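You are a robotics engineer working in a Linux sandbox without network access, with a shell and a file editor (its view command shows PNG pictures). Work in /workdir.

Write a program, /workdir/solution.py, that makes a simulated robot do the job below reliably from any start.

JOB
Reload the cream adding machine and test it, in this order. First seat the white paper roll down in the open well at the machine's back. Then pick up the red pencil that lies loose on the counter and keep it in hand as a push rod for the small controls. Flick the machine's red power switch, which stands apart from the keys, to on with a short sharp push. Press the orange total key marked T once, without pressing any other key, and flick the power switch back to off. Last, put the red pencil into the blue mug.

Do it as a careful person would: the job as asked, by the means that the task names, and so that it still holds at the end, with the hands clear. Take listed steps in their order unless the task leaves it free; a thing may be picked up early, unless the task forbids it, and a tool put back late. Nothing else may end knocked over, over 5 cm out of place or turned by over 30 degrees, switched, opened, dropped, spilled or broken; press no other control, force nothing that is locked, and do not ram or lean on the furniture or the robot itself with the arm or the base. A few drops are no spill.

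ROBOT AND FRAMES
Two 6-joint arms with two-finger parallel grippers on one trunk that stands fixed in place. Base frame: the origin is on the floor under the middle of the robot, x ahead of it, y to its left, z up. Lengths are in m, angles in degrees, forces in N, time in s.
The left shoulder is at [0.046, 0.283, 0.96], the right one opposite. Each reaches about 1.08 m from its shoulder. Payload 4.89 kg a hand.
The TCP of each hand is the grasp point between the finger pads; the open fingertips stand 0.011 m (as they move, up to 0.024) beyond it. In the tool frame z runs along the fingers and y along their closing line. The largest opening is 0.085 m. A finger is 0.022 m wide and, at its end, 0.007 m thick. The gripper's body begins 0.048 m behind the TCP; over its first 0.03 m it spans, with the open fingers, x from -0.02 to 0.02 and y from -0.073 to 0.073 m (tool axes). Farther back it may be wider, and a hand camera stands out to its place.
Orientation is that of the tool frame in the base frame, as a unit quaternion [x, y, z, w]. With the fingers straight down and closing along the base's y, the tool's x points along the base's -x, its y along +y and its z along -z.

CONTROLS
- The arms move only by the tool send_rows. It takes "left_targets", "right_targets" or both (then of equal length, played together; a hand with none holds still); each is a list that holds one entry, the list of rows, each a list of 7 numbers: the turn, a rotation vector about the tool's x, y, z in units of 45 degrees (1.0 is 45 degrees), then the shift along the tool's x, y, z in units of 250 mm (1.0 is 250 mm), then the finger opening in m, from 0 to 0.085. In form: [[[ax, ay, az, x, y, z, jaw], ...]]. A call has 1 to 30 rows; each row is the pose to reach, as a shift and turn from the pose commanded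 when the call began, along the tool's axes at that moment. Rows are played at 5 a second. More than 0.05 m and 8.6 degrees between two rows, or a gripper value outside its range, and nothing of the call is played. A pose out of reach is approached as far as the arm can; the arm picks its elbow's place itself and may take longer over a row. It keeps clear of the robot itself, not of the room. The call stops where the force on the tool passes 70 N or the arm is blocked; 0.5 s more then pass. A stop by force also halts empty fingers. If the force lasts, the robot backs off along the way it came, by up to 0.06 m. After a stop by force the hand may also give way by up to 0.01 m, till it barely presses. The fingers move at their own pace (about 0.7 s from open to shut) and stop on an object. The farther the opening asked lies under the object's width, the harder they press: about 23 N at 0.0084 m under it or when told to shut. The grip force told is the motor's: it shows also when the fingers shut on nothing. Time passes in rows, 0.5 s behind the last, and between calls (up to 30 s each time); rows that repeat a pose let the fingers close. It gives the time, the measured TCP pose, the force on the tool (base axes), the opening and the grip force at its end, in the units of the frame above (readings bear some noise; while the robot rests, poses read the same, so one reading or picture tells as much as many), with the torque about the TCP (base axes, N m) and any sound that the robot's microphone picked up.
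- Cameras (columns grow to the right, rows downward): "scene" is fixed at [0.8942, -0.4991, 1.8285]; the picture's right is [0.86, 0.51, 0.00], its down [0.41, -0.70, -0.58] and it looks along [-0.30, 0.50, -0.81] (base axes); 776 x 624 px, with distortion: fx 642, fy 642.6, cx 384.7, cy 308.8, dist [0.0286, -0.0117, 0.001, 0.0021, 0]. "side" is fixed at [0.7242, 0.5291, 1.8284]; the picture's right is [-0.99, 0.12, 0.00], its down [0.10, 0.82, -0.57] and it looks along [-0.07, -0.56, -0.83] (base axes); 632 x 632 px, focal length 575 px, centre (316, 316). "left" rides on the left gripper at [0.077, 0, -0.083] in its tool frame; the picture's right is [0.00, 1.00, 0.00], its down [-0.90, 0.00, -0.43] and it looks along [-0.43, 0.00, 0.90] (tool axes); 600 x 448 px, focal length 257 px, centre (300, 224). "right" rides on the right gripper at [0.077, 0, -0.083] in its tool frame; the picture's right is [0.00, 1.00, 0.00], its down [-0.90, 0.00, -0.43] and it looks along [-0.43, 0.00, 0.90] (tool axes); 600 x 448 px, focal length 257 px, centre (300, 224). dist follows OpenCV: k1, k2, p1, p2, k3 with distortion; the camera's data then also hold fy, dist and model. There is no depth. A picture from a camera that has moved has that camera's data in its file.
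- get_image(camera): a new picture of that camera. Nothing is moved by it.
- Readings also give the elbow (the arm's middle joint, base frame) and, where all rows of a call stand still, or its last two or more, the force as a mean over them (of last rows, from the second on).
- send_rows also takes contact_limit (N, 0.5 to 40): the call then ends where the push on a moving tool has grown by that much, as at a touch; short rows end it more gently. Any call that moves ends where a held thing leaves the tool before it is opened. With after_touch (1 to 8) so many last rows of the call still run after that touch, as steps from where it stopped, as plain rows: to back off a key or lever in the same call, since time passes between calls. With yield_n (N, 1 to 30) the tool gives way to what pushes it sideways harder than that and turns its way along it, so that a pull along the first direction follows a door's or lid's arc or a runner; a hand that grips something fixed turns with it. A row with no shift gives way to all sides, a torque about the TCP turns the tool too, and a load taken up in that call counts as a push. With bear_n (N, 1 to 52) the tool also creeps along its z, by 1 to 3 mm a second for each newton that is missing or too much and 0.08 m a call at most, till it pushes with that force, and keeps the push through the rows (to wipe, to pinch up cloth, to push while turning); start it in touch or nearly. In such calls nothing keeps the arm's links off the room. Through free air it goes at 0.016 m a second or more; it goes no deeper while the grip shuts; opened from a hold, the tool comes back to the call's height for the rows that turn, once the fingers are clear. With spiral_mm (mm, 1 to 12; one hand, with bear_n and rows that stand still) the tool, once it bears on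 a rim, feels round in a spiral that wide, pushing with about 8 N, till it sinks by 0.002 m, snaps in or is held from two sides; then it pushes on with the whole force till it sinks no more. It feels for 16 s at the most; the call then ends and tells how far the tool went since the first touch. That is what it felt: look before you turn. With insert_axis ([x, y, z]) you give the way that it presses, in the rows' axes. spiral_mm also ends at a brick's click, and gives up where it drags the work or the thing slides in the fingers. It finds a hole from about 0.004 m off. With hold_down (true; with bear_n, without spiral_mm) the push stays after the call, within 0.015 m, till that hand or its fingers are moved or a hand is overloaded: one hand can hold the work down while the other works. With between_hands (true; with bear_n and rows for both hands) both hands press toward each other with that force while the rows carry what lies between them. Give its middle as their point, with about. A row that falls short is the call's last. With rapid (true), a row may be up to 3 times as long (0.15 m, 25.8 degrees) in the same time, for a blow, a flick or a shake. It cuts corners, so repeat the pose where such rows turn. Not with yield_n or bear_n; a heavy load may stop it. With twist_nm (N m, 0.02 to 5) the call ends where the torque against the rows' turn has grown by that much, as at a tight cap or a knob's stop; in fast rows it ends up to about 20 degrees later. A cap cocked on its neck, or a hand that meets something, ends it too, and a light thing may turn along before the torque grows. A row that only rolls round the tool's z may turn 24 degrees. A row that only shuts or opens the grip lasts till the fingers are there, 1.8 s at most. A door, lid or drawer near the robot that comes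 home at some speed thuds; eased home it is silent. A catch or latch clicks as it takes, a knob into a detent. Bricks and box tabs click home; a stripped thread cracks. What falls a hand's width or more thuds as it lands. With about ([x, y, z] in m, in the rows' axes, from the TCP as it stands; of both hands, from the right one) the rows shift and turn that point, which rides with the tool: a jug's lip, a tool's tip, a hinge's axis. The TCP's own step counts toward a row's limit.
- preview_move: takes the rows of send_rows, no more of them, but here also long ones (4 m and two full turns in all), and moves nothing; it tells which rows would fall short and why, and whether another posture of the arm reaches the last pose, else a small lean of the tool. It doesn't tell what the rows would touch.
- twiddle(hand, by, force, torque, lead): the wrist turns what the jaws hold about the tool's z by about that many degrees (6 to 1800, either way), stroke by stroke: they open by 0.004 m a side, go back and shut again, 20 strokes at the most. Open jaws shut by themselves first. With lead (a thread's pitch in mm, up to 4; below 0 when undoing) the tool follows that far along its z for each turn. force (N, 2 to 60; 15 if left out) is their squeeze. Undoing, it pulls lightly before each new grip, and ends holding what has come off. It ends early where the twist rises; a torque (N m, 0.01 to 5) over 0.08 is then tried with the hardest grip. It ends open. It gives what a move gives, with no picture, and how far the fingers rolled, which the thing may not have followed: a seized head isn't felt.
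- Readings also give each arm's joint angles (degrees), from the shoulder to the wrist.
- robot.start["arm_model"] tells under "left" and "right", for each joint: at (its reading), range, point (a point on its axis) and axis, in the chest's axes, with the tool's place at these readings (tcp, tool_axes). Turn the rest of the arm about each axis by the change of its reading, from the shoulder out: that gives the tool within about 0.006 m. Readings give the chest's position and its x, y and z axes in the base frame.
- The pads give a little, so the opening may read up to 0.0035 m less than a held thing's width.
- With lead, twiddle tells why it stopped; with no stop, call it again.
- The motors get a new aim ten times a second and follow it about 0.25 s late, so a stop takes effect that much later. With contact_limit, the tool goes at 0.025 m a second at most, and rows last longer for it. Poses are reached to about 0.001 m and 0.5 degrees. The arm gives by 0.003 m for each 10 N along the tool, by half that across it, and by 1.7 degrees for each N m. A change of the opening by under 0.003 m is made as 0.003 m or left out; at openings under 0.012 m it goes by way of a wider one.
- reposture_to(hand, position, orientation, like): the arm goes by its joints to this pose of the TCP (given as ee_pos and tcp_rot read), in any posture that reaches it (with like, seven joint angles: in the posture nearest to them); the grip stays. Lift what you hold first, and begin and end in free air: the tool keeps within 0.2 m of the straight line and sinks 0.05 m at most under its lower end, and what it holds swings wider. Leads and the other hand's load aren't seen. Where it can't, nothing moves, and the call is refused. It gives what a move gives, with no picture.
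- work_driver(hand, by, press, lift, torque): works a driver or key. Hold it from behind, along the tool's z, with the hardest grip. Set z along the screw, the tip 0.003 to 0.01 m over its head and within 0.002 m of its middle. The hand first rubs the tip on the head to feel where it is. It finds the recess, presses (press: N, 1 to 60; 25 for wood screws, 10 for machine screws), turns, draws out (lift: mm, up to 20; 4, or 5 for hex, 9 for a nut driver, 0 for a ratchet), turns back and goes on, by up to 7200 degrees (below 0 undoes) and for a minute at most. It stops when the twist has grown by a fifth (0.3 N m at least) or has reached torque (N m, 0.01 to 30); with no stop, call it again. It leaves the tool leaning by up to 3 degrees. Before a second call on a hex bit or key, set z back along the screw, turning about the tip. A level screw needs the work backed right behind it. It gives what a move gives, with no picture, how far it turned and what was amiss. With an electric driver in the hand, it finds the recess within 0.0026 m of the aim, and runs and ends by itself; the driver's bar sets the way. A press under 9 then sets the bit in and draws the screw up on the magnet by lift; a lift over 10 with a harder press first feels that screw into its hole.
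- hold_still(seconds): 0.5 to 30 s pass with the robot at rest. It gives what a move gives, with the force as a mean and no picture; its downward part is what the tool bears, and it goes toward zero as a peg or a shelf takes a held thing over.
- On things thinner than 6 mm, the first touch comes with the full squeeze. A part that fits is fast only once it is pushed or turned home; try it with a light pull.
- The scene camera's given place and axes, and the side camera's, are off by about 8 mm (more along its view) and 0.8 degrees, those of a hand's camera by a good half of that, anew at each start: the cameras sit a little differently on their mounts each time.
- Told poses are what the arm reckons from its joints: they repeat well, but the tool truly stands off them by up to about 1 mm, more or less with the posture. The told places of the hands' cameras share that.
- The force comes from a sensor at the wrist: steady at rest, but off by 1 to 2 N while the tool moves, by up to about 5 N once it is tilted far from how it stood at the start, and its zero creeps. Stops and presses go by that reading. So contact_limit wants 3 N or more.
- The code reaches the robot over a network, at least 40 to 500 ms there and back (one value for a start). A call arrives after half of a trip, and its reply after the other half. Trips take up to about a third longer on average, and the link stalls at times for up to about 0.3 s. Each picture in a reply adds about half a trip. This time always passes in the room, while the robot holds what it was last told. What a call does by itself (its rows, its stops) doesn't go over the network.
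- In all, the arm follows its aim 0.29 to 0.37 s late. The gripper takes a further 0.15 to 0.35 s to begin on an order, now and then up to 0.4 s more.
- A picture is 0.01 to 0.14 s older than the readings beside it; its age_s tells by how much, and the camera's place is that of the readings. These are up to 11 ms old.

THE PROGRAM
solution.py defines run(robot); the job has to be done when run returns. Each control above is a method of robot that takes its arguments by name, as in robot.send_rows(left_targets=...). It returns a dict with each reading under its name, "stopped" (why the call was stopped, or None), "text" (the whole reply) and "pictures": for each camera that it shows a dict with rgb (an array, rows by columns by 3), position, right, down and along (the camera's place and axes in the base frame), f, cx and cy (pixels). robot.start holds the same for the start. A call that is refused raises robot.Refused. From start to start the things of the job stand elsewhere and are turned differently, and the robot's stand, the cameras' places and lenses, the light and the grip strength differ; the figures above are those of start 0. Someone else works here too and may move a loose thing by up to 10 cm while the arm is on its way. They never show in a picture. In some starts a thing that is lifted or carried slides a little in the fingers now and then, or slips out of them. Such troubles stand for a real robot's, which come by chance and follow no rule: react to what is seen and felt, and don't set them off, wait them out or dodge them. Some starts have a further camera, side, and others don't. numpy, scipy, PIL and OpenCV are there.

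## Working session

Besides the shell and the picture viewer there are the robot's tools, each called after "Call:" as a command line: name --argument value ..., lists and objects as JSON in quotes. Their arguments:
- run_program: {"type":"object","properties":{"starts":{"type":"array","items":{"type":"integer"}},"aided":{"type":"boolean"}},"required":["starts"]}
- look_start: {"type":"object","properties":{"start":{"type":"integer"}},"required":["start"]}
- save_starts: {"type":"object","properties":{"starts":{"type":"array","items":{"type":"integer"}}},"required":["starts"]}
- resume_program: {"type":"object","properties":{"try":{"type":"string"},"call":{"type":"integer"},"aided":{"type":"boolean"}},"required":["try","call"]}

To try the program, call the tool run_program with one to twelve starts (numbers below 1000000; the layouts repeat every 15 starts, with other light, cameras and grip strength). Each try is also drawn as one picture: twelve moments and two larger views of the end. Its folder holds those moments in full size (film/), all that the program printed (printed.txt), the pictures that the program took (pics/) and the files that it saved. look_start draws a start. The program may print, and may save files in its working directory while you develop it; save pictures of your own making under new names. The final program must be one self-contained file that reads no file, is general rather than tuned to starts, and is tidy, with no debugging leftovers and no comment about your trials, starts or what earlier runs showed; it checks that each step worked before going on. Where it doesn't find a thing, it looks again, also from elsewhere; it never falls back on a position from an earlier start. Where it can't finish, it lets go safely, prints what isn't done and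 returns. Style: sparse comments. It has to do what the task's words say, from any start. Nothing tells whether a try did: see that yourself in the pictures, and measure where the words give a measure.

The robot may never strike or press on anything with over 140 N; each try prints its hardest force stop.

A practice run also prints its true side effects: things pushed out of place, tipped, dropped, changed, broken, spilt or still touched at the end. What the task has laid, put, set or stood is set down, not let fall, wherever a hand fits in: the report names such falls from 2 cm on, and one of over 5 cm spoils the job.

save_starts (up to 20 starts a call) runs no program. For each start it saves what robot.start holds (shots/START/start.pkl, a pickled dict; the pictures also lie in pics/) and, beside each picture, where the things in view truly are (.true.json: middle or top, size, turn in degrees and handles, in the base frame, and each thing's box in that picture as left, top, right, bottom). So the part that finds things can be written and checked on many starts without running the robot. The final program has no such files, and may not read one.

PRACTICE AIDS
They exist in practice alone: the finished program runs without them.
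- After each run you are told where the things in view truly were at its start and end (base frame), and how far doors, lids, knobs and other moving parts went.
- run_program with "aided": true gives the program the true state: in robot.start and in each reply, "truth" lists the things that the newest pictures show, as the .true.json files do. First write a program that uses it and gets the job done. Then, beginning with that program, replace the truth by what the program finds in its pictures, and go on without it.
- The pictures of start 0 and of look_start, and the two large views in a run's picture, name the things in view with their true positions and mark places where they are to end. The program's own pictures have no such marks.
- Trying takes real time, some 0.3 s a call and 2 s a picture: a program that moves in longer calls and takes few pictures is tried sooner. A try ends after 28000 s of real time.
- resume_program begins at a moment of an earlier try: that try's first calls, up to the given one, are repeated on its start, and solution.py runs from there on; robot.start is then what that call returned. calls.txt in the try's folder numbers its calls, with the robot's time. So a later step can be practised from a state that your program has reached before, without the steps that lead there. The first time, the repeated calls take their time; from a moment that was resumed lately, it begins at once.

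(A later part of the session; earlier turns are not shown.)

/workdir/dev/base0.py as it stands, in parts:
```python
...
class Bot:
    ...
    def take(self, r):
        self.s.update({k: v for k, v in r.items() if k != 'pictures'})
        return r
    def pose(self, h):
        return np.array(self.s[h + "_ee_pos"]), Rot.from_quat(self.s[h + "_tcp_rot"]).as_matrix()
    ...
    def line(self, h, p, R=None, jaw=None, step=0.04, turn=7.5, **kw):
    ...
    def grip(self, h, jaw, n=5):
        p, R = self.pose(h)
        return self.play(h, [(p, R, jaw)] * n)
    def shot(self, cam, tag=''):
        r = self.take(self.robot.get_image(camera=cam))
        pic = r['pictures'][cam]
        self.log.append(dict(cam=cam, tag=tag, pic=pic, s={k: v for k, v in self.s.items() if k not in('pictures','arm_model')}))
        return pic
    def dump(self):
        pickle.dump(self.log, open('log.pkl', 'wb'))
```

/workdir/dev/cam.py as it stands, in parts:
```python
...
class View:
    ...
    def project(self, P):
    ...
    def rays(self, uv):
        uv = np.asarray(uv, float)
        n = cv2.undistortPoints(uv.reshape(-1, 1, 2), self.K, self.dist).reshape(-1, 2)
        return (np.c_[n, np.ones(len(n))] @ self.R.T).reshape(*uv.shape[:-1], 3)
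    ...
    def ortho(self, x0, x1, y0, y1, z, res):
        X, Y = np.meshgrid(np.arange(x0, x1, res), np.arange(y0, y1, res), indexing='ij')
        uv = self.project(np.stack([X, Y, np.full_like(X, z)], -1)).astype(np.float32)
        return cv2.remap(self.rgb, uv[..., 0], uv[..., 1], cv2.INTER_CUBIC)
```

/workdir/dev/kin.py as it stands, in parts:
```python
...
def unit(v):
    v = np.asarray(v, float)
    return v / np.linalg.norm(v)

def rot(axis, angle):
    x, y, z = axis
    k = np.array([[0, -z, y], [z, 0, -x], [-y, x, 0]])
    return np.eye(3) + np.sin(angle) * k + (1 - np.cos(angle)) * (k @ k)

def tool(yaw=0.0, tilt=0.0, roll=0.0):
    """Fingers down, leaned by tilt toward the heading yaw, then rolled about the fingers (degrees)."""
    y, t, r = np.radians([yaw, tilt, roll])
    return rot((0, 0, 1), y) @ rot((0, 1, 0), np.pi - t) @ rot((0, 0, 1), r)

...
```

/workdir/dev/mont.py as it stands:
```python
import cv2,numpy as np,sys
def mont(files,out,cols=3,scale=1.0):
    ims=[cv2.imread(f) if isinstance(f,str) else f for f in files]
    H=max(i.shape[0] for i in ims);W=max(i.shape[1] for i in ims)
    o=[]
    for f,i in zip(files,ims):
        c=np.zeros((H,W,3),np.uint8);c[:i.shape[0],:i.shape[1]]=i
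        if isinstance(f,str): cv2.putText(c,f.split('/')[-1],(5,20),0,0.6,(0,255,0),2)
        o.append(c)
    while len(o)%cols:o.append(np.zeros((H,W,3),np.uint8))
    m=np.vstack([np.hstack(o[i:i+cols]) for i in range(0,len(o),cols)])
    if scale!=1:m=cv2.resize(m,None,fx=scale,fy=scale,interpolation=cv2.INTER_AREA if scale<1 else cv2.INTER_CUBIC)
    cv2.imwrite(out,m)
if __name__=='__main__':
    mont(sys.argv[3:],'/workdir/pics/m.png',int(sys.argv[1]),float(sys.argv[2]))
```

View /workdir/pics/m.png

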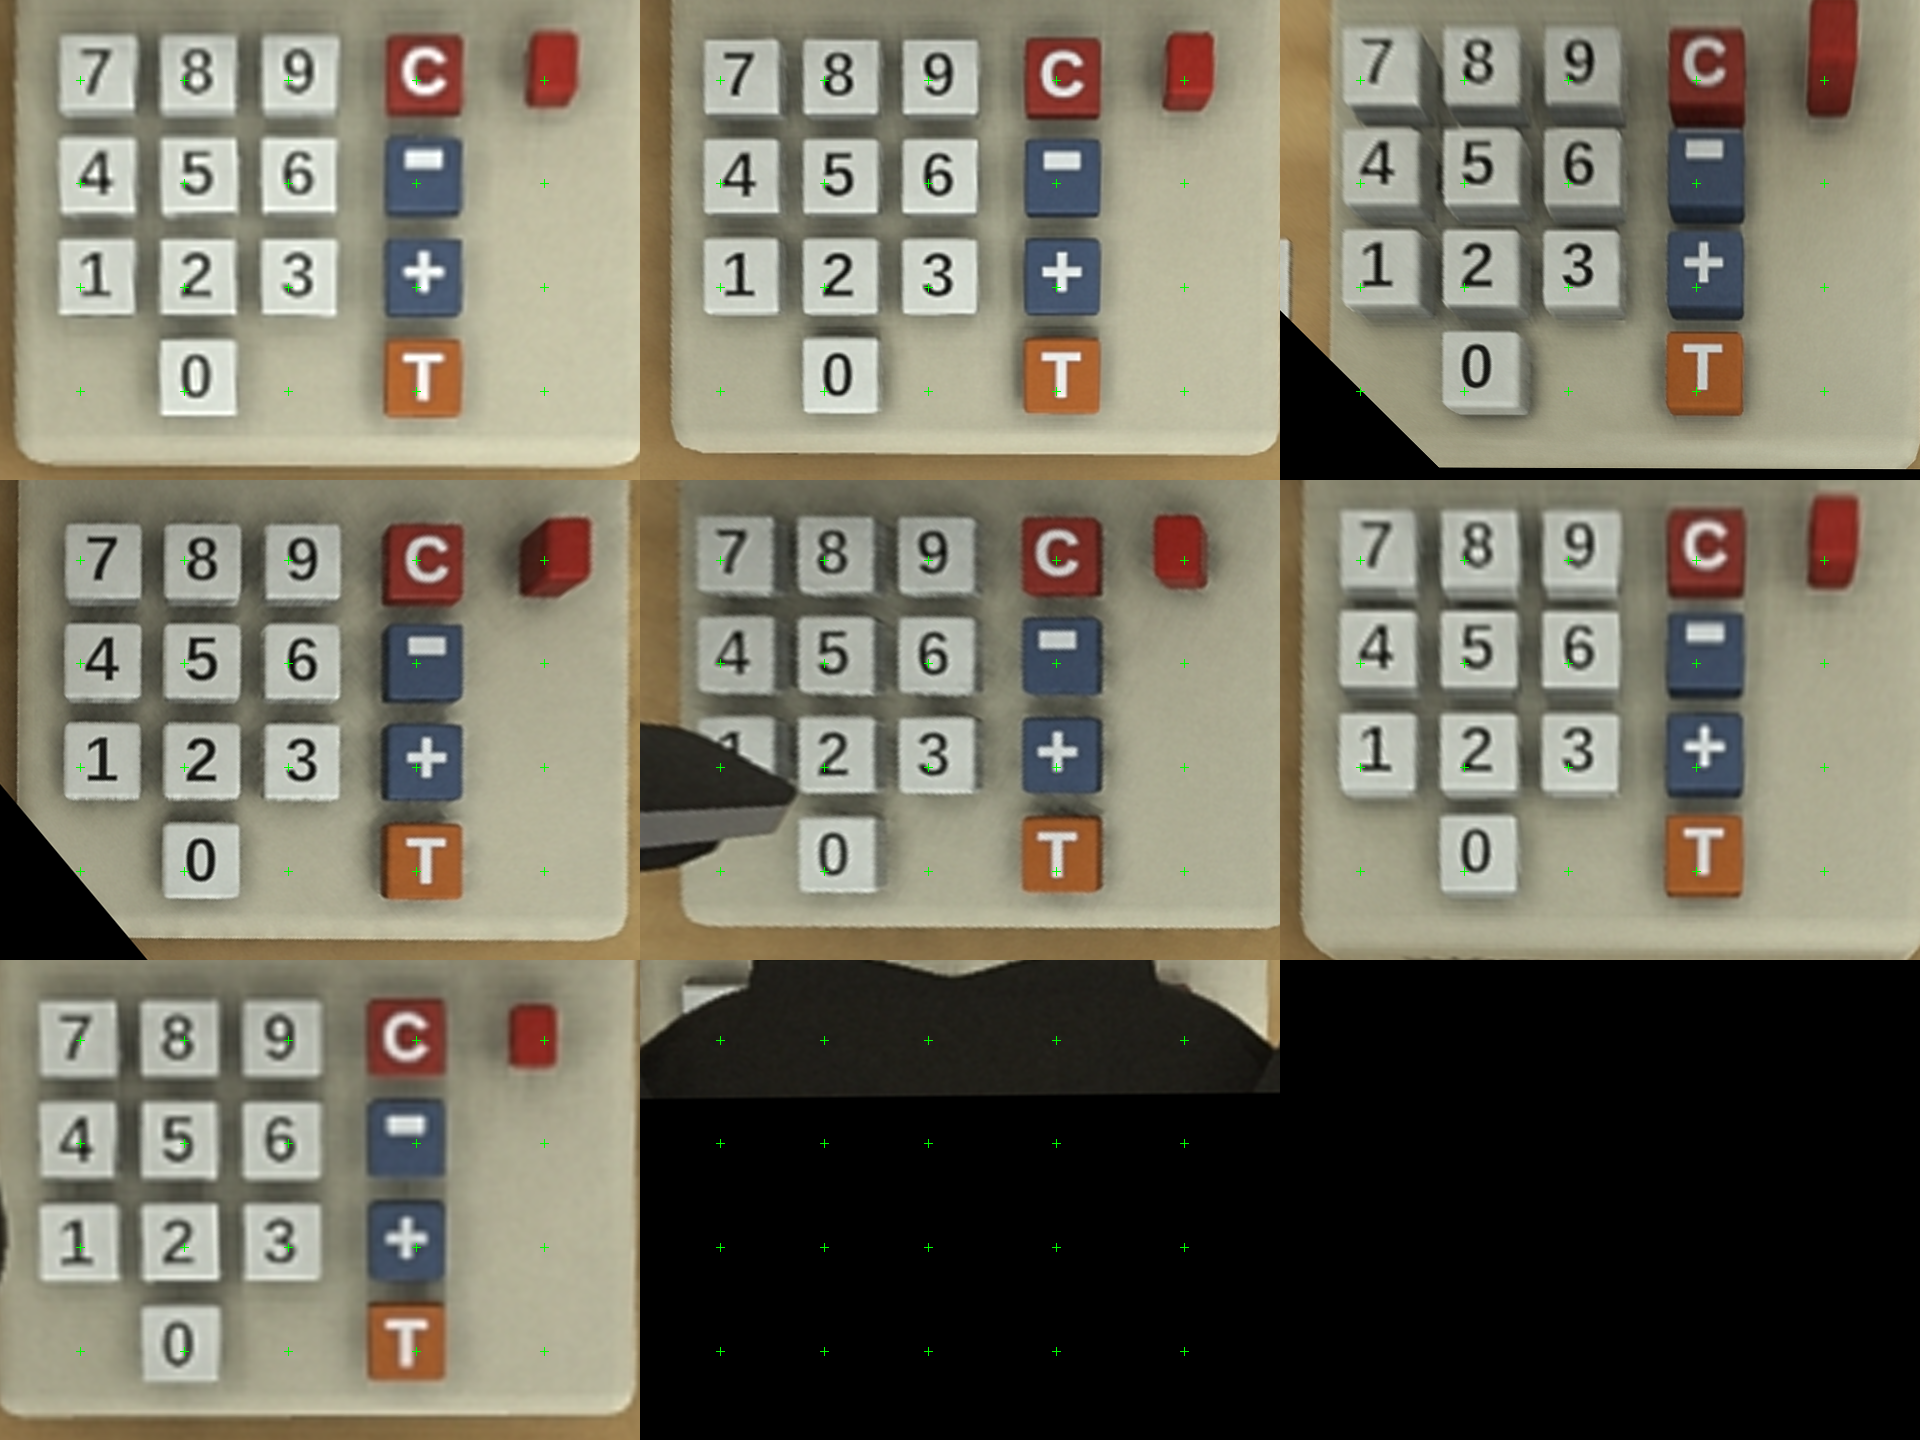

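```bash
cd /workdir/dev && cat > keys0.py <<'E'
from scipy.optimize import least_squares
# machine frame: origin on the top of the T key, x toward the well
KEYS = [("T",0,0),("+",.026,0),("-",.052,0),("C",.078,0),("0",0,.058)] + [(str(1+3*i+j), .026*(i+1), .084-.026*j) for i in range(3) for j in range(3)]
KXY = np.array([k[1:] for k in KEYS])
PAINT = {"T":(205,105,45),"+":(60,85,130),"-":(60,85,130),"C":(165,42,42)}
def frame(m):
    return np.array(m[:3]), rot((0,0,1), m[3])
def patch(view, o, A, xr, yr, res):
    X, Y = np.meshgrid(np.arange(xr[0], xr[1]+res/2, res), np.arange(yr[0], yr[1]+res/2, res), indexing='ij')
    uv = view.project(o + X[...,None]*A[:,0] + Y[...,None]*A[:,1]).astype(np.float32)
    return cv2.remap(view.rgb, uv[...,0], uv[...,1], cv2.INTER_LINEAR).astype(np.float32)
def feat(im):
    l = np.log(im + 12)
    return np.dstack([l.mean(2)*0.7, l[...,0]-l[...,1], l[...,1]-l[...,2]])
def pad_template(res, yaw):
    n = int(0.062/res)
    g = np.arange(-n*4, n*4+1)*res/4
    X, Y = np.meshgrid(g, g, indexing='ij')
    c, s = np.cos(yaw), np.sin(yaw)
    x, y = c*X + s*Y + .039, -s*X + c*Y + .034
    im = np.empty(X.shape+(3,), np.float32); im[:] = (185,182,160)
    for name,kx,ky in KEYS:
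        d = np.maximum(abs(x-kx), abs(y-ky))
        im[d < .013] = (155,152,135)
        im[d < .010] = PAINT.get(name,(220,220,215))
        im[(abs(x-kx)<.005)&(abs(y-ky)<.003)] = (190,180,180) if name in PAINT else (120,120,120)
    return feat(cv2.GaussianBlur(im,(0,0),2.5)[::4,::4])
def find_pad(view, xr, yr, z, yaws, res):
    F = feat(patch(view, np.array([0,0,z]), np.eye(3), xr, yr, res))
    best = (-1,)
    for yaw in yaws:
        T = pad_template(res, yaw)
        S = cv2.matchTemplate(F, T, cv2.TM_CCOEFF_NORMED)
        _, sc, _, (j,i) = cv2.minMaxLoc(S)
        if sc > best[0]:
            n = T.shape[0]//2
            c = np.array([xr[0]+(i+n)*res, yr[0]+(j+n)*res, z])
            best = (sc, np.r_[c - rot((0,0,1),yaw) @ (.039,.034,0), yaw])
    return best
GLYPH = np.zeros((14,2))
def glyphs(view, m):
    o, A = frame(m)
    res = .0004; x0, y0 = -.02, -.02
    im = patch(view, o, A, (x0,.1), (y0,.105), res)
    at = KXY.copy()
    for it in range(4):
        got = np.full((14,2), np.nan)
        for k,(name,_,_) in enumerate(KEYS):
            ch = {"T":2,"C":1,"+":0,"-":0}.get(name,1)
            w = cv2.getRectSubPix(np.ascontiguousarray(im[...,ch]), (31,37), (float((at[k,1]-y0)/res), float((at[k,0]-x0)/res)))
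            if name not in PAINT: w = -w
            lo, hi = np.percentile(w,[35,98])
            if hi-lo < 25: continue
            wt = np.clip((w-lo)/(hi-lo)-.3,0,.6)
            got[k] = at[k] + res*np.array([wt.sum(1)@np.arange(-18,19), wt.sum(0)@np.arange(-15,16)])/wt.sum()
        ok = ~np.isnan(got[:,0])
        if ok.sum()<7: return None
        M, inl = cv2.estimateAffine2D((KXY+GLYPH)[ok]*1000, got[ok]*1000, ransacReprojThreshold=1.5 if GLYPH.any() else 4.5)
        at = (KXY*1000 @ M[:,:2].T + M[:,2])/1000
    idx = np.flatnonzero(ok)[inl.ravel()>0]
    return idx, view.project(o + np.c_[got[idx], np.zeros(len(idx))] @ A.T), got-at
E
cat > t3.py <<'E'
exec(open('kin.py').read()); exec(open('cam.py').read()); exec(open('keys0.py').read())
import pickle,json,time
np.set_printoptions(precision=4,suppress=True,linewidth=200)
for s in range(20):
    d=pickle.load(open(f'../shots/{s}/start.pkl','rb'))
    T={t['name']:t for t in json.load(open(f'../shots/{s}/pics/000_scene.true.json'))['things']}
    k=T.get('adding machine total key',{}).get('centre')
    o=[]
    t=time.time()
    for c,p in d['pictures'].items():
        sc,m=find_pad(View(p),(0.5,1.15),(-0.5,0.6),0.92,np.radians(np.arange(-30,31,10)),0.003)
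        o.append(f"{c} {sc:.2f} {((m[:2]-k[:2])*1000).round(0) if k else m} {np.degrees(m[3]):.0f}")
    print(s,' | '.join(o),round(time.time()-t,2))
L=pickle.load(open('../runs/002_start0/log.pkl','rb'))
for l in L:
    if l['tag']=='mach':
        v=View(l['pic'])
        sc,m=find_pad(v,(0.68,0.88),(0.03,0.23),0.92,np.radians([-2,0,2]),0.001)
        idx,uv,r=glyphs(v,m)
        print(sc,m,len(idx)); print((r*1000).round(1).T)
E
python3 t3.py
```

```text
0 scene 0.73 [-2.  3.] 0 | right 0.41 [  16. -225.] -30 | left 0.73 [-2. -3.] 0 | side 0.66 [-8. -3.] 0 0.49
1 scene 0.70 [ -4. -17.] 0 | right 0.41 [  23. -215.] -30 | left 0.76 [ 2. -2.] 0 | side 0.59 [8. 7.] 0 0.5
2 scene 0.71 [-4.  0.] 0 | right 0.44 [  17. -225.] -30 | left 0.73 [-13.   0.] 0 | side 0.60 [-7. 15.] 0 0.45
3 scene 0.70 [2. 3.] 0 | right 0.44 [  11. -225.] -30 | left 0.73 [-4.  3.] 0 | side 0.64 [ -4. -21.] 0 0.5
4 scene 0.73 [17. -6.] 0 | right 0.45 [  17. -216.] -30 | left 0.67 [2. 0.] 0 | side 0.58 [ 8. 15.] 0 0.44
5 scene 0.66 [1. 6.] 0 | right 0.43 [  22. -225.] -30 | left 0.38 [-59.   6.] 0 | side 0.67 [-2. -6.] 0 0.46
6 scene 0.71 [25. -6.] 0 | right 0.43 [  16. -228.] -30 | left 0.59 [-8.  0.] 0 | side 0.69 [ 7. -6.] 0 0.44
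7 scene 0.69 [4. 0.] 0 | right 0.42 [  13. -225.] -30 | left 0.45 [4. 0.] 0 | side 0.63 [-11.   0.] 0 0.46
8 scene 0.68 [-4. 15.] 0 | right 0.43 [  17. -216.] -30 | left 0.71 [-7. -3.] 0 | side 0.60 [2. 9.] 0 0.45
9 scene 0.70 [ 8. -6.] 0 | right 0.46 [  11. -225.] -30 | left 0.49 [-1. -6.] 0 | side 0.67 [-1. 12.] 0 0.45
10 scene 0.65 [ -7. -35.] 0 | right 0.45 [  11. -224.] -30 | left 0.71 [-4. -8.] 0 | side 0.59 [-4.  4.] 0 0.46
11 scene 0.71 [-4. -3.] 0 | right 0.45 [  29. -219.] -30 | left 0.75 [-13.  -6.] 0 | side 0.63 [-4. 12.] 0 0.46
12 scene 0.72 [-10.   6.] 0 | right 0.43 [  17. -216.] -30 | left 0.61 [-7. -6.] 0 | side 0.60 [  8. -12.] 0 0.45
13 scene 0.69 [  1. -12.] 0 | right 0.42 [  10. -216.] -30 | left 0.49 [-11.   9.] 0 | side 0.59 [-5. 12.] 0 0.46
14 scene 0.65 [-1.  3.] 0 | right 0.43 [  14. -225.] -30 | left 0.75 [-4. -3.] 0 | side 0.61 [-7. 12.] 0 0.45
15 scene 0.63 [ 7. 12.] 0 | right 0.45 [  16. -225.] -30 | left 0.69 [-14.  -3.] 0 | side 0.58 [ -8. -12.] 0 0.46
16 scene 0.67 [-7.  4.] 0 | right 0.43 [  14. -224.] -30 | left 0.75 [-4.  1.] 0 | side 0.73 [-4. -8.] 0 0.45
17 scene 0.59 [-7. 15.] 0 | right 0.52 [-1.  0.] 0 | left 0.39 [-1.  0.] 0 | side 0.65 [-10. -18.] 0 0.46
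18 scene 0.72 [-13.  -6.] 0 | right 0.45 [   8. -219.] -30 | left 0.73 [-16.   0.] 0 | side 0.63 [ 8. 12.] 0 0.51
19 scene 0.66 [8. 9.] 0 | right 0.43 [  -1. -222.] -30 | left 0.38 [ 5. -3.] 0 | side 0.64 [-4. -6.] 0 0.48
0.6850306391716003 [0.744 0.094 0.92  0.   ] 14
[[ 0.5 -0.3  2.3 -1.2 -0.  -0.  -0.2 -0.6 -0.1 -0.4 -0.9  1.3 -0.1 -0.2]
 [-0.1 -0.2 -0.2  0.4  0.4  0.1  0.2 -0.5 -0.4  0.2  0.4 -0.1  0.1 -0.2]]
0.6057637333869934 [0.744 0.094 0.92  0.   ] 14
[[ 0.5 -0.3  2.4 -1.2  0.  -0.2 -0.3 -0.6  0.  -0.3 -0.9  1.4 -0.3 -0.3]
 [-0.1 -0.2 -0.2  0.3  0.3  0.   0.2 -0.4 -0.5  0.2  0.4 -0.1  0.1 -0.2]]
0.43549445271492004 [0.746 0.093 0.92  0.   ] 14
[[ 0.5 -0.4  2.4 -1.1  0.1 -0.2 -0.3 -0.7  0.2 -0.3 -1.   1.3 -0.2 -0.3]
 [-0.  -0.2 -0.3  0.3  0.3  0.1  0.1 -0.4 -0.6  0.2  0.4 -0.1  0.2 -0.2]]
0.38894718885421753 [0.743 0.093 0.92  0.   ] 14
[[ 0.5 -0.4  2.4 -1.2  0.  -0.2 -0.3 -0.6  0.1 -0.2 -0.9  1.3 -0.2 -0.4]
 [-0.1 -0.2 -0.2  0.4  0.4  0.1  0.2 -0.4 -0.4  0.1  0.3 -0.2  0.1 -0.2]]
0.5610184073448181 [0.744 0.094 0.92  0.   ] 14
[[ 0.8 -0.4  2.1 -1.7  0.8 -2.7  0.1 -0.4  0.7  0.1 -0.9  2.  -0.  -0.4]
 [-0.  -0.1 -0.2  0.5  0.1  0.8 -0.  -0.5 -0.7  0.   0.3 -0.2  0.2 -0.1]]
0.6994861364364624 [0.745 0.093 0.92  0.   ] 14
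[[ 0.6 -0.4  2.4 -1.2  0.1 -0.3 -0.3 -0.6  0.  -0.4 -1.   1.6 -0.3 -0.3]
 [-0.  -0.2 -0.3  0.4  0.4  0.1  0.1 -0.4 -0.5  0.2  0.4 -0.2  0.2 -0.3]]
0.66640704870224 [0.743 0.098 0.92  0.   ] 14
[[ 0.7 -0.4  2.3 -1.3 -0.1 -0.4 -0.3 -0.5  0.1 -0.1 -1.   1.5 -0.3 -0.3]
 [-0.  -0.2 -0.2  0.5  0.3  0.1  0.2 -0.4 -0.5  0.3  0.2 -0.1  0.1 -0.2]]
```

```bash
cd /workdir/dev && cat > t4.py <<'E'
exec(open('kin.py').read()); exec(open('cam.py').read()); exec(open('keys0.py').read())
import pickle,json,time
from mont import mont
np.set_printoptions(precision=4,suppress=True,linewidth=200)
L=pickle.load(open('../runs/002_start0/log.pkl','rb'))
obs=[]
for l in L:
    if l['tag']=='mach':
        v=View(l['pic'])
        sc,m=find_pad(v,(0.68,0.88),(0.03,0.23),0.92,np.radians([-2,0,2]),0.001)
        idx,uv,r=glyphs(v,m)
        obs.append((l['pic'],idx,uv))
del obs[4]
def corr(pic,x):
    v=View(pic); v.c=v.c+v.R@x[:3]; v.R=v.R@Rot.from_rotvec(x[3:6]).as_matrix(); return v
def res(x):
    P=np.c_[x[7:35].reshape(14,2),np.full(14,x[6])]
    out=[]
    for i,(pic,idx,uv) in enumerate(obs):
        v=corr(pic,x[:6]+x[35+6*i:41+6*i])
        out.append((v.project(P[idx])-uv).ravel()/0.2)
    out.append((x[35:].reshape(-1,6)/[.0004,.0004,.0004,.001,.001,.001]).ravel())
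    return np.concatenate(out)
x0=np.r_[np.zeros(6),0.92,(KXY+(0.742,0.096)).ravel(),np.zeros(6*len(obs))]
r=least_squares(res,x0,x_scale=1e-3)
x=r.x
print(x[:3]*1000,np.degrees(x[3:6]),x[6],np.sqrt(np.mean(r.fun**2)))
print(((x[7:35].reshape(14,2)-KXY-(0.742,0.096))*1000).round(2).T)
print(x[35:].reshape(-1,6)*1000)
pickle.dump([x,obs],open('cal0.pkl','wb'))
ims=[]
for i,(pic,_,_) in enumerate(obs):
    v=corr(pic,x[:6]+x[35+6*i:41+6*i])
    im=v.ortho(0.72,0.84,0.04,0.2,x[6],0.00025)[::-1,::-1,::-1].copy()
    for kx,ky in KXY+(0.742,0.096):
        cv2.rectangle(im,(int((0.2-ky-.01)/0.00025),int((0.84-kx-.01)/0.00025)),(int((0.2-ky+.01)/0.00025),int((0.84-kx+.01)/0.00025)),(0,255,0),1)
    ims.append(im)
mont(ims,'../pics/m.png',3,1)
E
python3 t4.py
```

```text
[-0.0077 -0.5204 -7.9585] [0.0575 0.4909 0.042 ] 0.9211320760468961 0.3315385294369687
[[ 1.89  1.03  3.94  0.34  0.29 -0.3   0.06  0.2   0.17  0.23 -0.02  1.64  0.38  0.73]
 [-0.28 -0.39 -0.39  0.31 -0.14 -0.37 -0.27 -0.77 -0.9  -0.17  0.07 -0.43 -0.14 -0.46]]
[[-0.0058 -0.0339 -0.1489  0.0449  0.11   -0.3022]
 [-0.1117  0.2168 -0.0657 -0.2399 -0.1778 -0.0385]
 [ 0.1938 -0.0558  0.2712 -0.0192 -0.244   0.4057]
 [-0.1145 -0.0808 -0.1504  0.0017  0.1544 -0.5709]
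 [-0.0406 -0.1005  0.0213  0.2553 -0.0549  0.3783]
 [ 0.0788  0.0542  0.0724 -0.0427  0.2124  0.1276]]
```

View /workdir/pics/m.png

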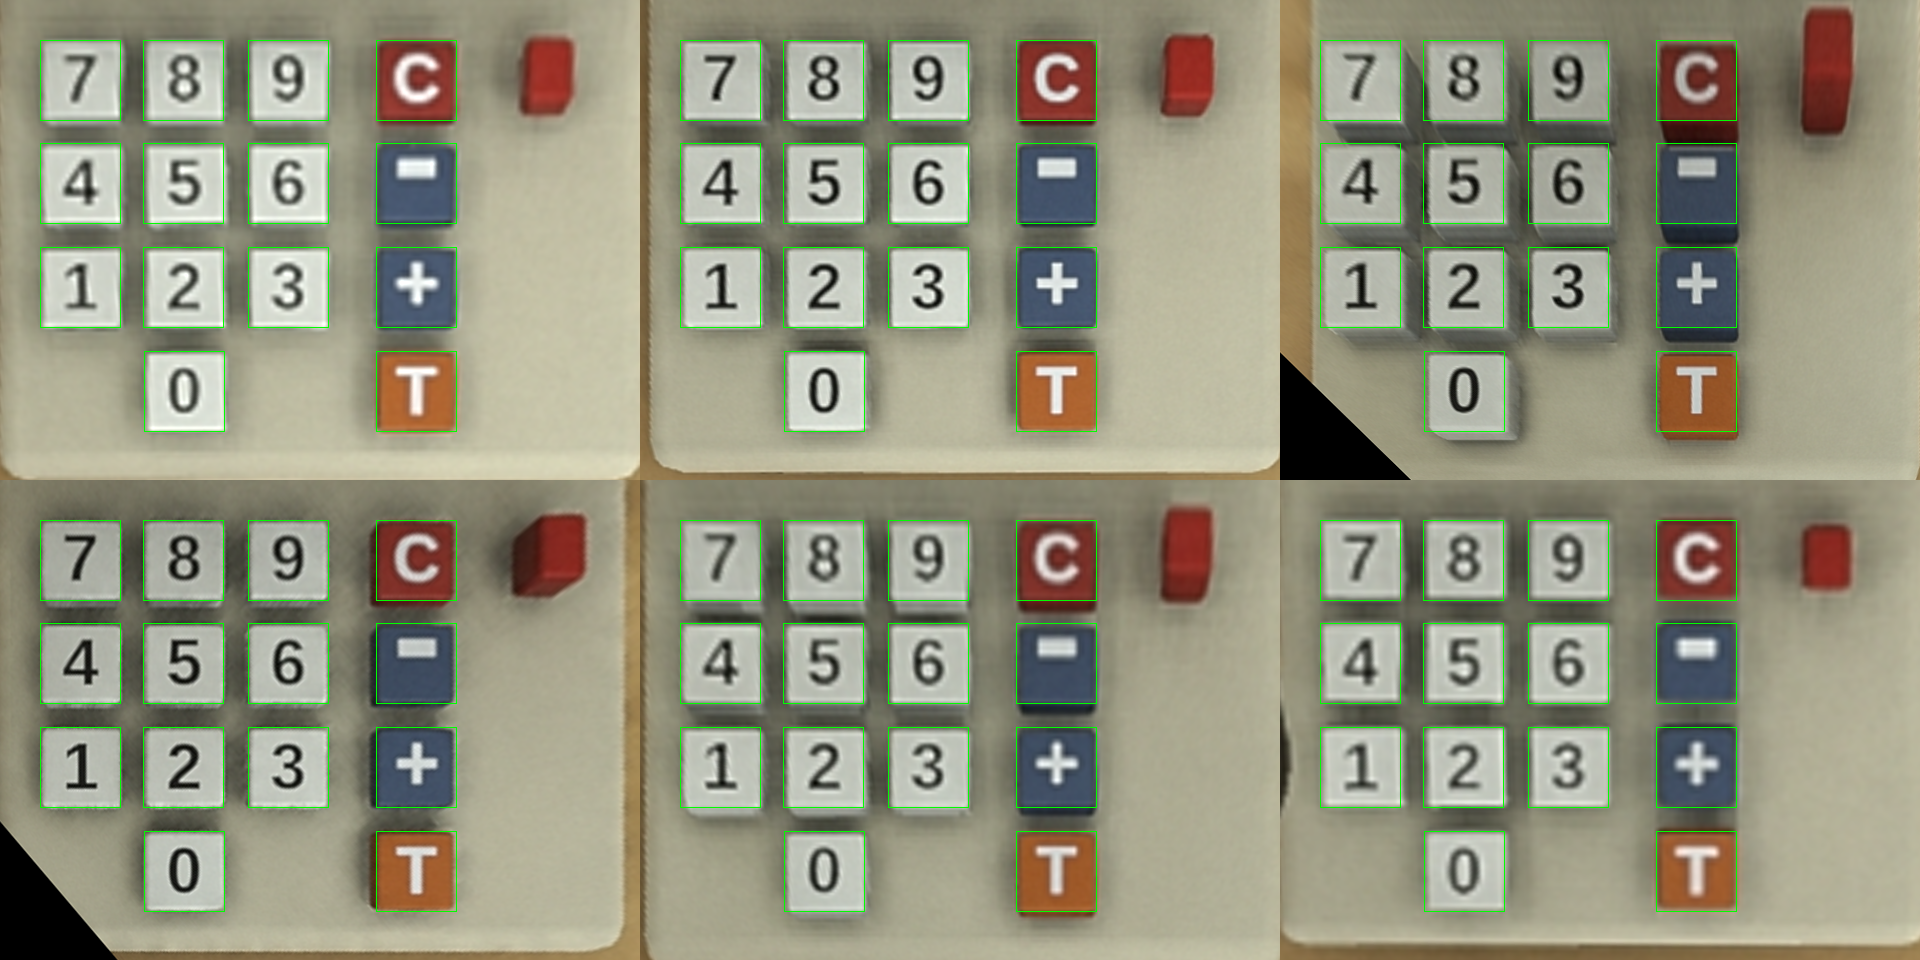

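```bash
cd /workdir/dev && cat > t5.py <<'E'
exec(open('kin.py').read()); exec(open('cam.py').read())
import pickle
from mont import mont
x,obs=pickle.load(open('cal0.pkl','rb'))
L=pickle.load(open('../runs/002_start0/log.pkl','rb'))
def corr(pic,x):
    v=View(pic); v.c=v.c+v.R@x[:3]-(0,0,0.001); v.R=v.R@Rot.from_rotvec(x[3:6]).as_matrix(); return v
boxes=[((0.72,0.865),(0.035,0.205),(0.88,0.911)),((0.865,0.92),(0.035,0.205),(0.88,0.946)),((0.924,0.992),(0.045,0.195),(0.896,0.926)),((0.812,0.828),(0.058,0.070),(0.914,0.928))]
ims=[]
for i in (3,5,6,9):
    v=corr(L[i]['pic'],x)
    im=cv2.resize(v.rgb[...,::-1],None,fx=2,fy=2,interpolation=cv2.INTER_CUBIC)
    for b in boxes:
        P=np.array([[a,c,d] for a in b[0] for c in b[1] for d in b[2]])
        uv=(v.project(P)*2+.5).round().astype(int)
        for a in range(8):
            for k in (1,2,4):
                if not a&k: cv2.line(im,tuple(uv[a]),tuple(uv[a|k]),(0,255,0),1)
    ims.append(im)
mont(ims,'../pics/m.png',2,0.8)
# shelf corner
def tri(vs,uvs):
    A=np.zeros((3,3));b=np.zeros(3)
    for v,uv in zip(vs,uvs):
        d=unit(v.rays(uv));M=np.eye(3)-np.outer(d,d);A+=M;b+=M@v.c
    return np.linalg.solve(A,b)
vs=[corr(L[0]['pic'],x),corr(L[1]['pic'],x)]
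print('shelf corner',tri(vs,[(518,196),(582,236)]),'bracket bottom',tri(vs,[(427,89),(490,133)]))
E
python3 t5.py
```

```text
shelf corner [0.99567744 0.69072578 1.45753768] bracket bottom [1.23232036 0.55741385 1.29803503]
```

View /workdir/pics/m.png

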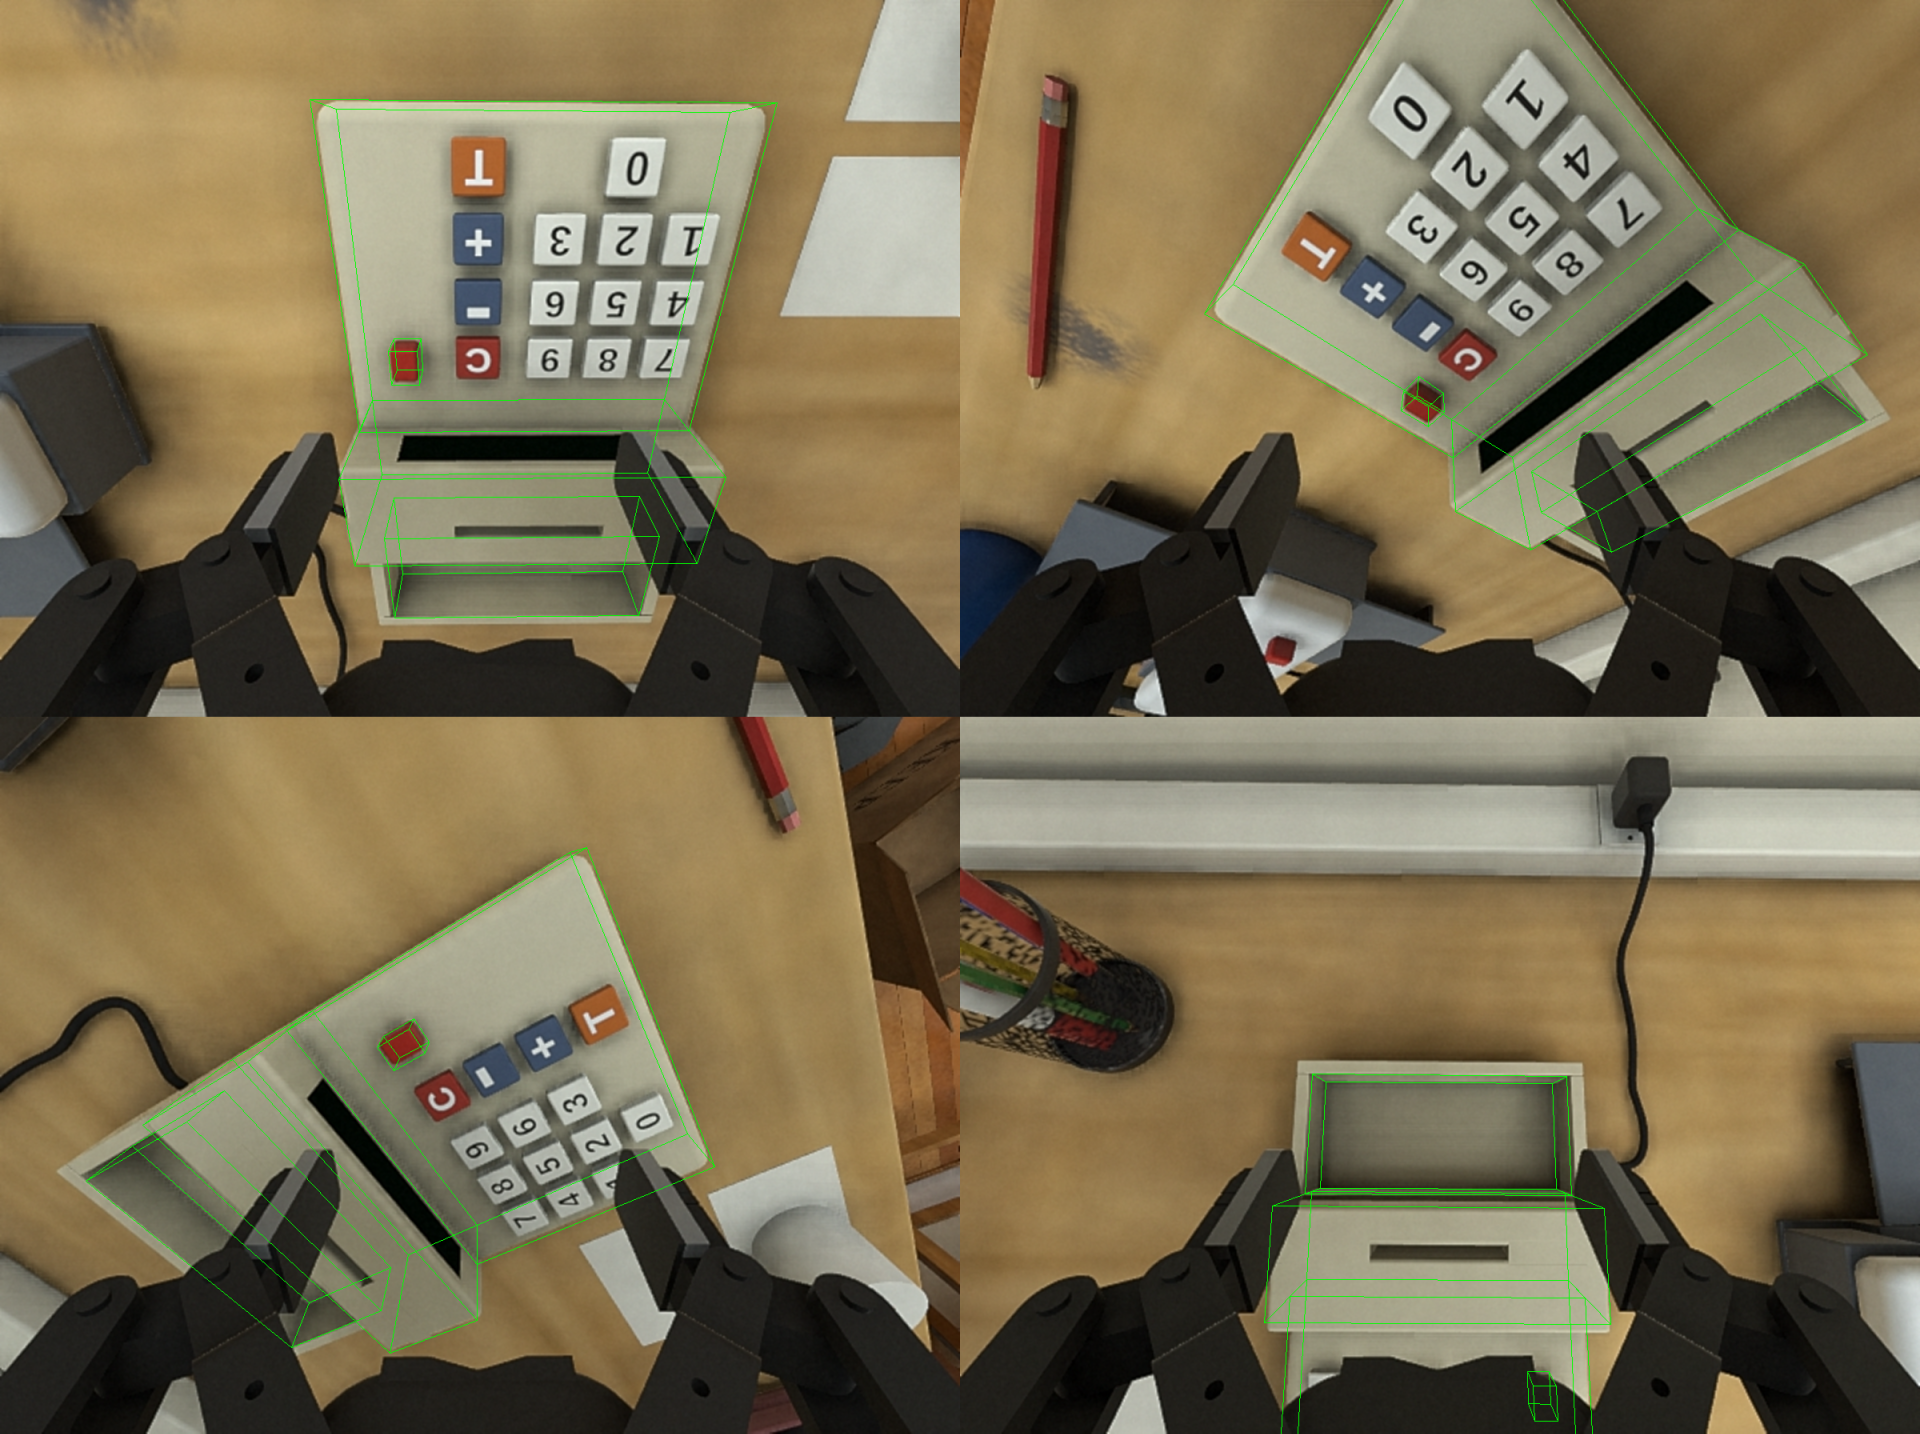

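```bash
cd /workdir/dev && cat > e2.py <<'E'
np.set_printoptions(precision=4,suppress=True,linewidth=200)
def brief(b,h,r,tag=''):
    print(tag, r['t'], r['stopped'], r[h+'_ee_pos'], 'F',r[h+'_contact_force'], 'T',r[h+'_ft_torque'], r[h+'_gripper_width'], r[h+'_grasp_force'], [l for l in r['text'].split('\n') if not l.startswith(('t:','left','right','chest'))])
def tr(b,name):
    for t in b.s.get('truth',[]):
        if t['name']==name: return {k:v for k,v in t.items() if k not in('box','name','moves','axis','shut_open','size','handles')}
def run(robot):
    b = Bot(robot)
    T = {t['name']: t for t in robot.start['truth']}
    k = np.array(T['adding machine total key']['handles'][0])
    p = np.array(T['pencil']['centre']); yaw = T['pencil']['yaw']
    d = np.array([np.cos(np.radians(yaw)), np.sin(np.radians(yaw)), 0])
    L = 0.05
    g = p - d*(0.0875-L)
    b.line('left', k+(0.02,0.22,0.15), tool(-90,25,0))
    R = tool(yaw,0,0)
    b.line('right', g+(0,0,0.15), R, jaw=0.025)
    b.shot('right')
    r=b.line('right', [g[0],g[1],0.88+0.035]); brief(b,'right',r)
    b.shot('right')
    r=b.line('right', [g[0],g[1],0.88+0.015], step=0.002, contact_limit=4); brief(b,'right',r,'touch')
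    z=b.pose('right')[0][2]
    r=b.line('right', [g[0],g[1],z+0.002]); brief(b,'right',r,'up')
    r=b.grip('right',0.0); brief(b,'right',r,'grip')
    b.shot('right')
    r=b.line('right', g+(0,0,0.15)); brief(b,'right',r,'lift')
    b.shot('right'); print(tr(b,'pencil'))
    R = tool(0,52,0)
    tip = np.array([L,0,0.0205])
    def go(q,**kw):
        return b.line('right', np.array(q)-R@tip, R, **kw)
    s = k+(0.078,-0.032,0)
    r=go(k+(0.03,-0.04,0.08)); brief(b,'right',r,'over')
    b.shot('right'); b.shot('left'); print(tr(b,'pencil'))
    r=go(s+(-0.004,0.014,0.03)); brief(b,'right',r,'over')
    b.shot('right'); b.shot('left'); print(tr(b,'pencil'))
    r=go(s+(-0.004,0.014,-0.001),step=0.004,contact_limit=3); brief(b,'right',r,'gap')
    b.shot('right'); b.shot('left'); b.shot('scene'); b.shot('side'); print(tr(b,'pencil'))
    for i in range(1,11):
        r=go(s+(-0.004,0.014-0.002*i,-0.001)); r=b.take(robot.hold_still(seconds=0.5)); brief(b,'right',r,'push %d'%(2*i))
        b.shot('right'); print(tr(b,'adding machine switch'))
    r=go(s+(-0.004,0.004,-0.001))
    r=go(s+(-0.004,0.004,0.03))
    r=go(k+(0,0,0.03))
    r=go(k+(0,0,0.005))
    for i in range(1,9):
        r=go(k+(0,0,0.005-0.001*i)); r=b.take(robot.hold_still(seconds=0.5)); brief(b,'right',r,'key %d'%(i))
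        b.shot('right'); print(tr(b,'adding machine total key'))
    r=go(k+(0,0,0.04))
    b.shot('right'); b.shot('left'); print(tr(b,'pencil'))
    b.dump()
E
cat kin.py base0.py e2.py > ../solution.py
```

```text
(no output)
```

Call:
run_program --starts '[0]' --aided true

```text
start 0: the program ran to its end; ended at 69 s after 83 calls; force stops 0; side effects: blunt pencil is still touched; picture: runs/003_start0/film.png
truly, at the start (base frame, m): paper roll middle [0.681, 0.325, 0.909], turned -154.0 degrees; adding machine roll well top [0.958, 0.12, 0.896], turned -90.0 degrees; pencil middle [0.647, -0.013, 0.883], turned -81.0 degrees; adding machine switch middle [0.82, 0.064, 0.921], slid to 0.0 (shut 0.0, open 0.012); adding machine total key middle [0.742, 0.096, 0.917], slid to -0.0 (shut 0.0, open 0.003); mug middle [0.655, -0.322, 0.927], turned -172.0 degrees; adding machine zero key middle [0.742, 0.154, 0.917], slid to -0.0 (shut 0.0, open 0.003); blank card middle [0.685, 0.32, 0.88], turned -90.0 degrees; adding machine one key middle [0.768, 0.18, 0.917], slid to -0.0 (shut 0.0, open 0.003); adding machine two key middle [0.768, 0.154, 0.917], slid to -0.0 (shut 0.0, open 0.003); adding machine three key middle [0.768, 0.128, 0.917], slid to -0.0 (shut 0.0, open 0.003); adding machine four key middle [0.794, 0.18, 0.917], slid to -0.0 (shut 0.0, open 0.003); adding machine plus key middle [0.768, 0.096, 0.917], slid to -0.0 (shut 0.0, open 0.003); adding machine five key middle [0.794, 0.154, 0.917], slid to -0.0 (shut 0.0, open 0.003); adding machine six key middle [0.794, 0.128, 0.917], slid to -0.0 (shut 0.0, open 0.003); adding machine seven key middle [0.82, 0.18, 0.917], slid to -0.0 (shut 0.0, open 0.003)
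truly, at the end (base frame, m): paper roll middle [0.681, 0.325, 0.909], turned -154.0 degrees; adding machine roll well top [0.958, 0.12, 0.896], turned -90.0 degrees; pencil middle [0.81, 0.094, 1.015], turned -2.0 degrees; adding machine switch middle [0.82, 0.052, 0.921], slid to 0.012 (shut 0.0, open 0.012); adding machine total key middle [0.742, 0.096, 0.917], slid to -0.0 (shut 0.0, open 0.003); mug middle [0.655, -0.322, 0.927], turned -172.0 degrees; adding machine plus key middle [0.768, 0.096, 0.917], slid to -0.0 (shut 0.0, open 0.003); adding machine three key middle [0.768, 0.128, 0.917], slid to -0.0 (shut 0.0, open 0.003); adding machine minus key middle [0.794, 0.096, 0.917], slid to -0.0 (shut 0.0, open 0.003); adding machine six key middle [0.794, 0.128, 0.917], slid to -0.0 (shut 0.0, open 0.003); adding machine two key middle [0.768, 0.154, 0.917], slid to -0.0 (shut 0.0, open 0.003); adding machine zero key middle [0.742, 0.154, 0.917], slid to -0.0 (shut 0.0, open 0.003); adding machine clear key middle [0.82, 0.096, 0.917], slid to -0.0 (shut 0.0, open 0.003); adding machine five key middle [0.794, 0.154, 0.917], slid to -0.0 (shut 0.0, open 0.003); adding machine nine key middle [0.82, 0.128, 0.917], slid to -0.0 (shut 0.0, open 0.003); adding machine one key middle [0.768, 0.18, 0.917], slid to -0.0 (shut 0.0, open 0.003)
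truly, parts that move: adding machine switch slides from 0 (shut) to 12 (open) mm: 0 at the start, 0 to 12 on the way, 12 at the end; adding machine total key slides from 0 (shut) to 3 (open) mm: -0 at the start, -0 to 3 on the way, -0 at the end; adding machine zero key slides from 0 (shut) to 3 (open) mm: -0 at the start, -0 to -0 on the way, -0 at the end; adding machine one key slides from 0 (shut) to 3 (open) mm: -0 at the start, -0 to -0 on the way, -0 at the end; adding machine two key slides from 0 (shut) to 3 (open) mm: -0 at the start, -0 to -0 on the way, -0 at the end; adding machine three key slides from 0 (shut) to 3 (open) mm: -0 at the start, -0 to -0 on the way, -0 at the end; adding machine four key slides from 0 (shut) to 3 (open) mm: -0 at the start, -0 to -0 on the way, -0 at the end; adding machine plus key slides from 0 (shut) to 3 (open) mm: -0 at the start, -0 to -0 on the way, -0 at the end
0.08] 0.0066 22.2 []
{'centre': [0.82, 0.064, 0.921], 'now': 0.0}
push 6 30.8 None [0.83, 0.0732, 0.9711] F [-0.2, 5.6, -0.1] T [0.07, -0.05, -0.09] 0.007 22.4 []
{'centre': [0.82, 0.064, 0.921], 'now': 0.0003}
push 8 33.0 None [0.8312, 0.0689, 0.9712] F [-0.4, 2.1, 0.0] T [-0.04, 0.0, -0.06] 0.0066 22.6 []
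{'centre': [0.82, 0.059, 0.921], 'now': 0.005}
push 10 35.2 None [0.8311, 0.0676, 0.9711] F [-0.5, 2.3, 0.0] T [-0.09, -0.02, -0.09] 0.0066 22.4 []
{'centre': [0.82, 0.058, 0.921], 'now': 0.0059}
push 12 37.4 None [0.8301, 0.0663, 0.9713] F [-0.4, 2.9, 0.1] T [-0.1, -0.05, -0.16] 0.0066 22.3 []
{'centre': [0.82, 0.057, 0.921], 'now': 0.0074}
push 14 39.5 None [0.8307, 0.0634, 0.9703] F [-0.9, 1.3, -0.2] T [-0.15, -0.1, -0.13] 0.0066 22.5 []
{'centre': [0.82, 0.052, 0.921], 'now': 0.012}
push 16 41.7 None [0.8304, 0.0622, 0.9712] F [-0.4, 1.1, -0.3] T [-0.15, -0.06, -0.11] 0.0066 22.1 []
{'centre': [0.82, 0.052, 0.921], 'now': 0.012}
push 18 43.8 None [0.8305, 0.0611, 0.9711] F [-0.6, 3.3, -0.3] T [-0.02, -0.06, -0.09] 0.0066 22.8 []
{'centre': [0.82, 0.052, 0.921], 'now': 0.012}
push 20 46.1 None [0.83, 0.0606, 0.9713] F [-0.1, 9.3, -0.4] T [0.23, -0.08, -0.15] 0.007 22.7 []
{'centre': [0.82, 0.052, 0.921], 'now': 0.012}
key 1 52.0 None [0.7572, 0.0969, 0.9759] F [-0.6, 0.2, 1.6] T [-0.07, 0.0, 0.02] 0.0066 22.4 []
{'centre': [0.742, 0.096, 0.916], 'now': 0.0006}
key 2 54.1 None [0.7564, 0.0956, 0.9753] F [-0.8, 1.2, 1.6] T [-0.08, -0.05, -0.04] 0.0066 22.8 []
{'centre': [0.742, 0.096, 0.916], 'now': 0.0012}
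key 3 56.4 None [0.7561, 0.0954, 0.9739] F [-0.6, 0.8, 2.8] T [-0.1, -0.02, -0.05] 0.0066 22.3 []
{'centre': [0.742, 0.096, 0.915], 'now': 0.0025}
key 4 58.5 None [0.7567, 0.0968, 0.9731] F [-1.0, -0.5, 2.8] T [-0.11, -0.06, 0.01] 0.0066 21.8 []
{'centre': [0.742, 0.096, 0.914], 'now': 0.003}
key 5 60.6 None [0.7568, 0.0962, 0.9729] F [-0.7, 0.9, 4.2] T [-0.05, -0.04, -0.01] 0.0066 22.6 []
{'centre': [0.742, 0.096, 0.914], 'now': 0.003}
key 6 62.8 None [0.7567, 0.0962, 0.9727] F [0.0, 0.7, 6.4] T [-0.05, -0.08, -0.01] 0.0066 22.2 []
{'centre': [0.742, 0.096, 0.914], 'now': 0.003}
key 7 65.0 None [0.7566, 0.0959, 0.9667] F [-0.6, 0.1, 1.1] T [-0.08, 0.05, 0.0] 0.0066 22.5 []
{'centre': [0.742, 0.096, 0.917], 'now': -0.0}
key 8 67.1 None [0.7563, 0.096, 0.9687] F [-0.6, 0.2, -0.5] T [-0.06, -0.11, 0.01] 0.0066 22.7 []
{'centre': [0.742, 0.096, 0.917], 'now': -0.0}
{'centre': [0.81, 0.094, 1.015], 'yaw': -2.0, 'tilt': 38, 'foot_top_z': [0.965, 1.065]}
```

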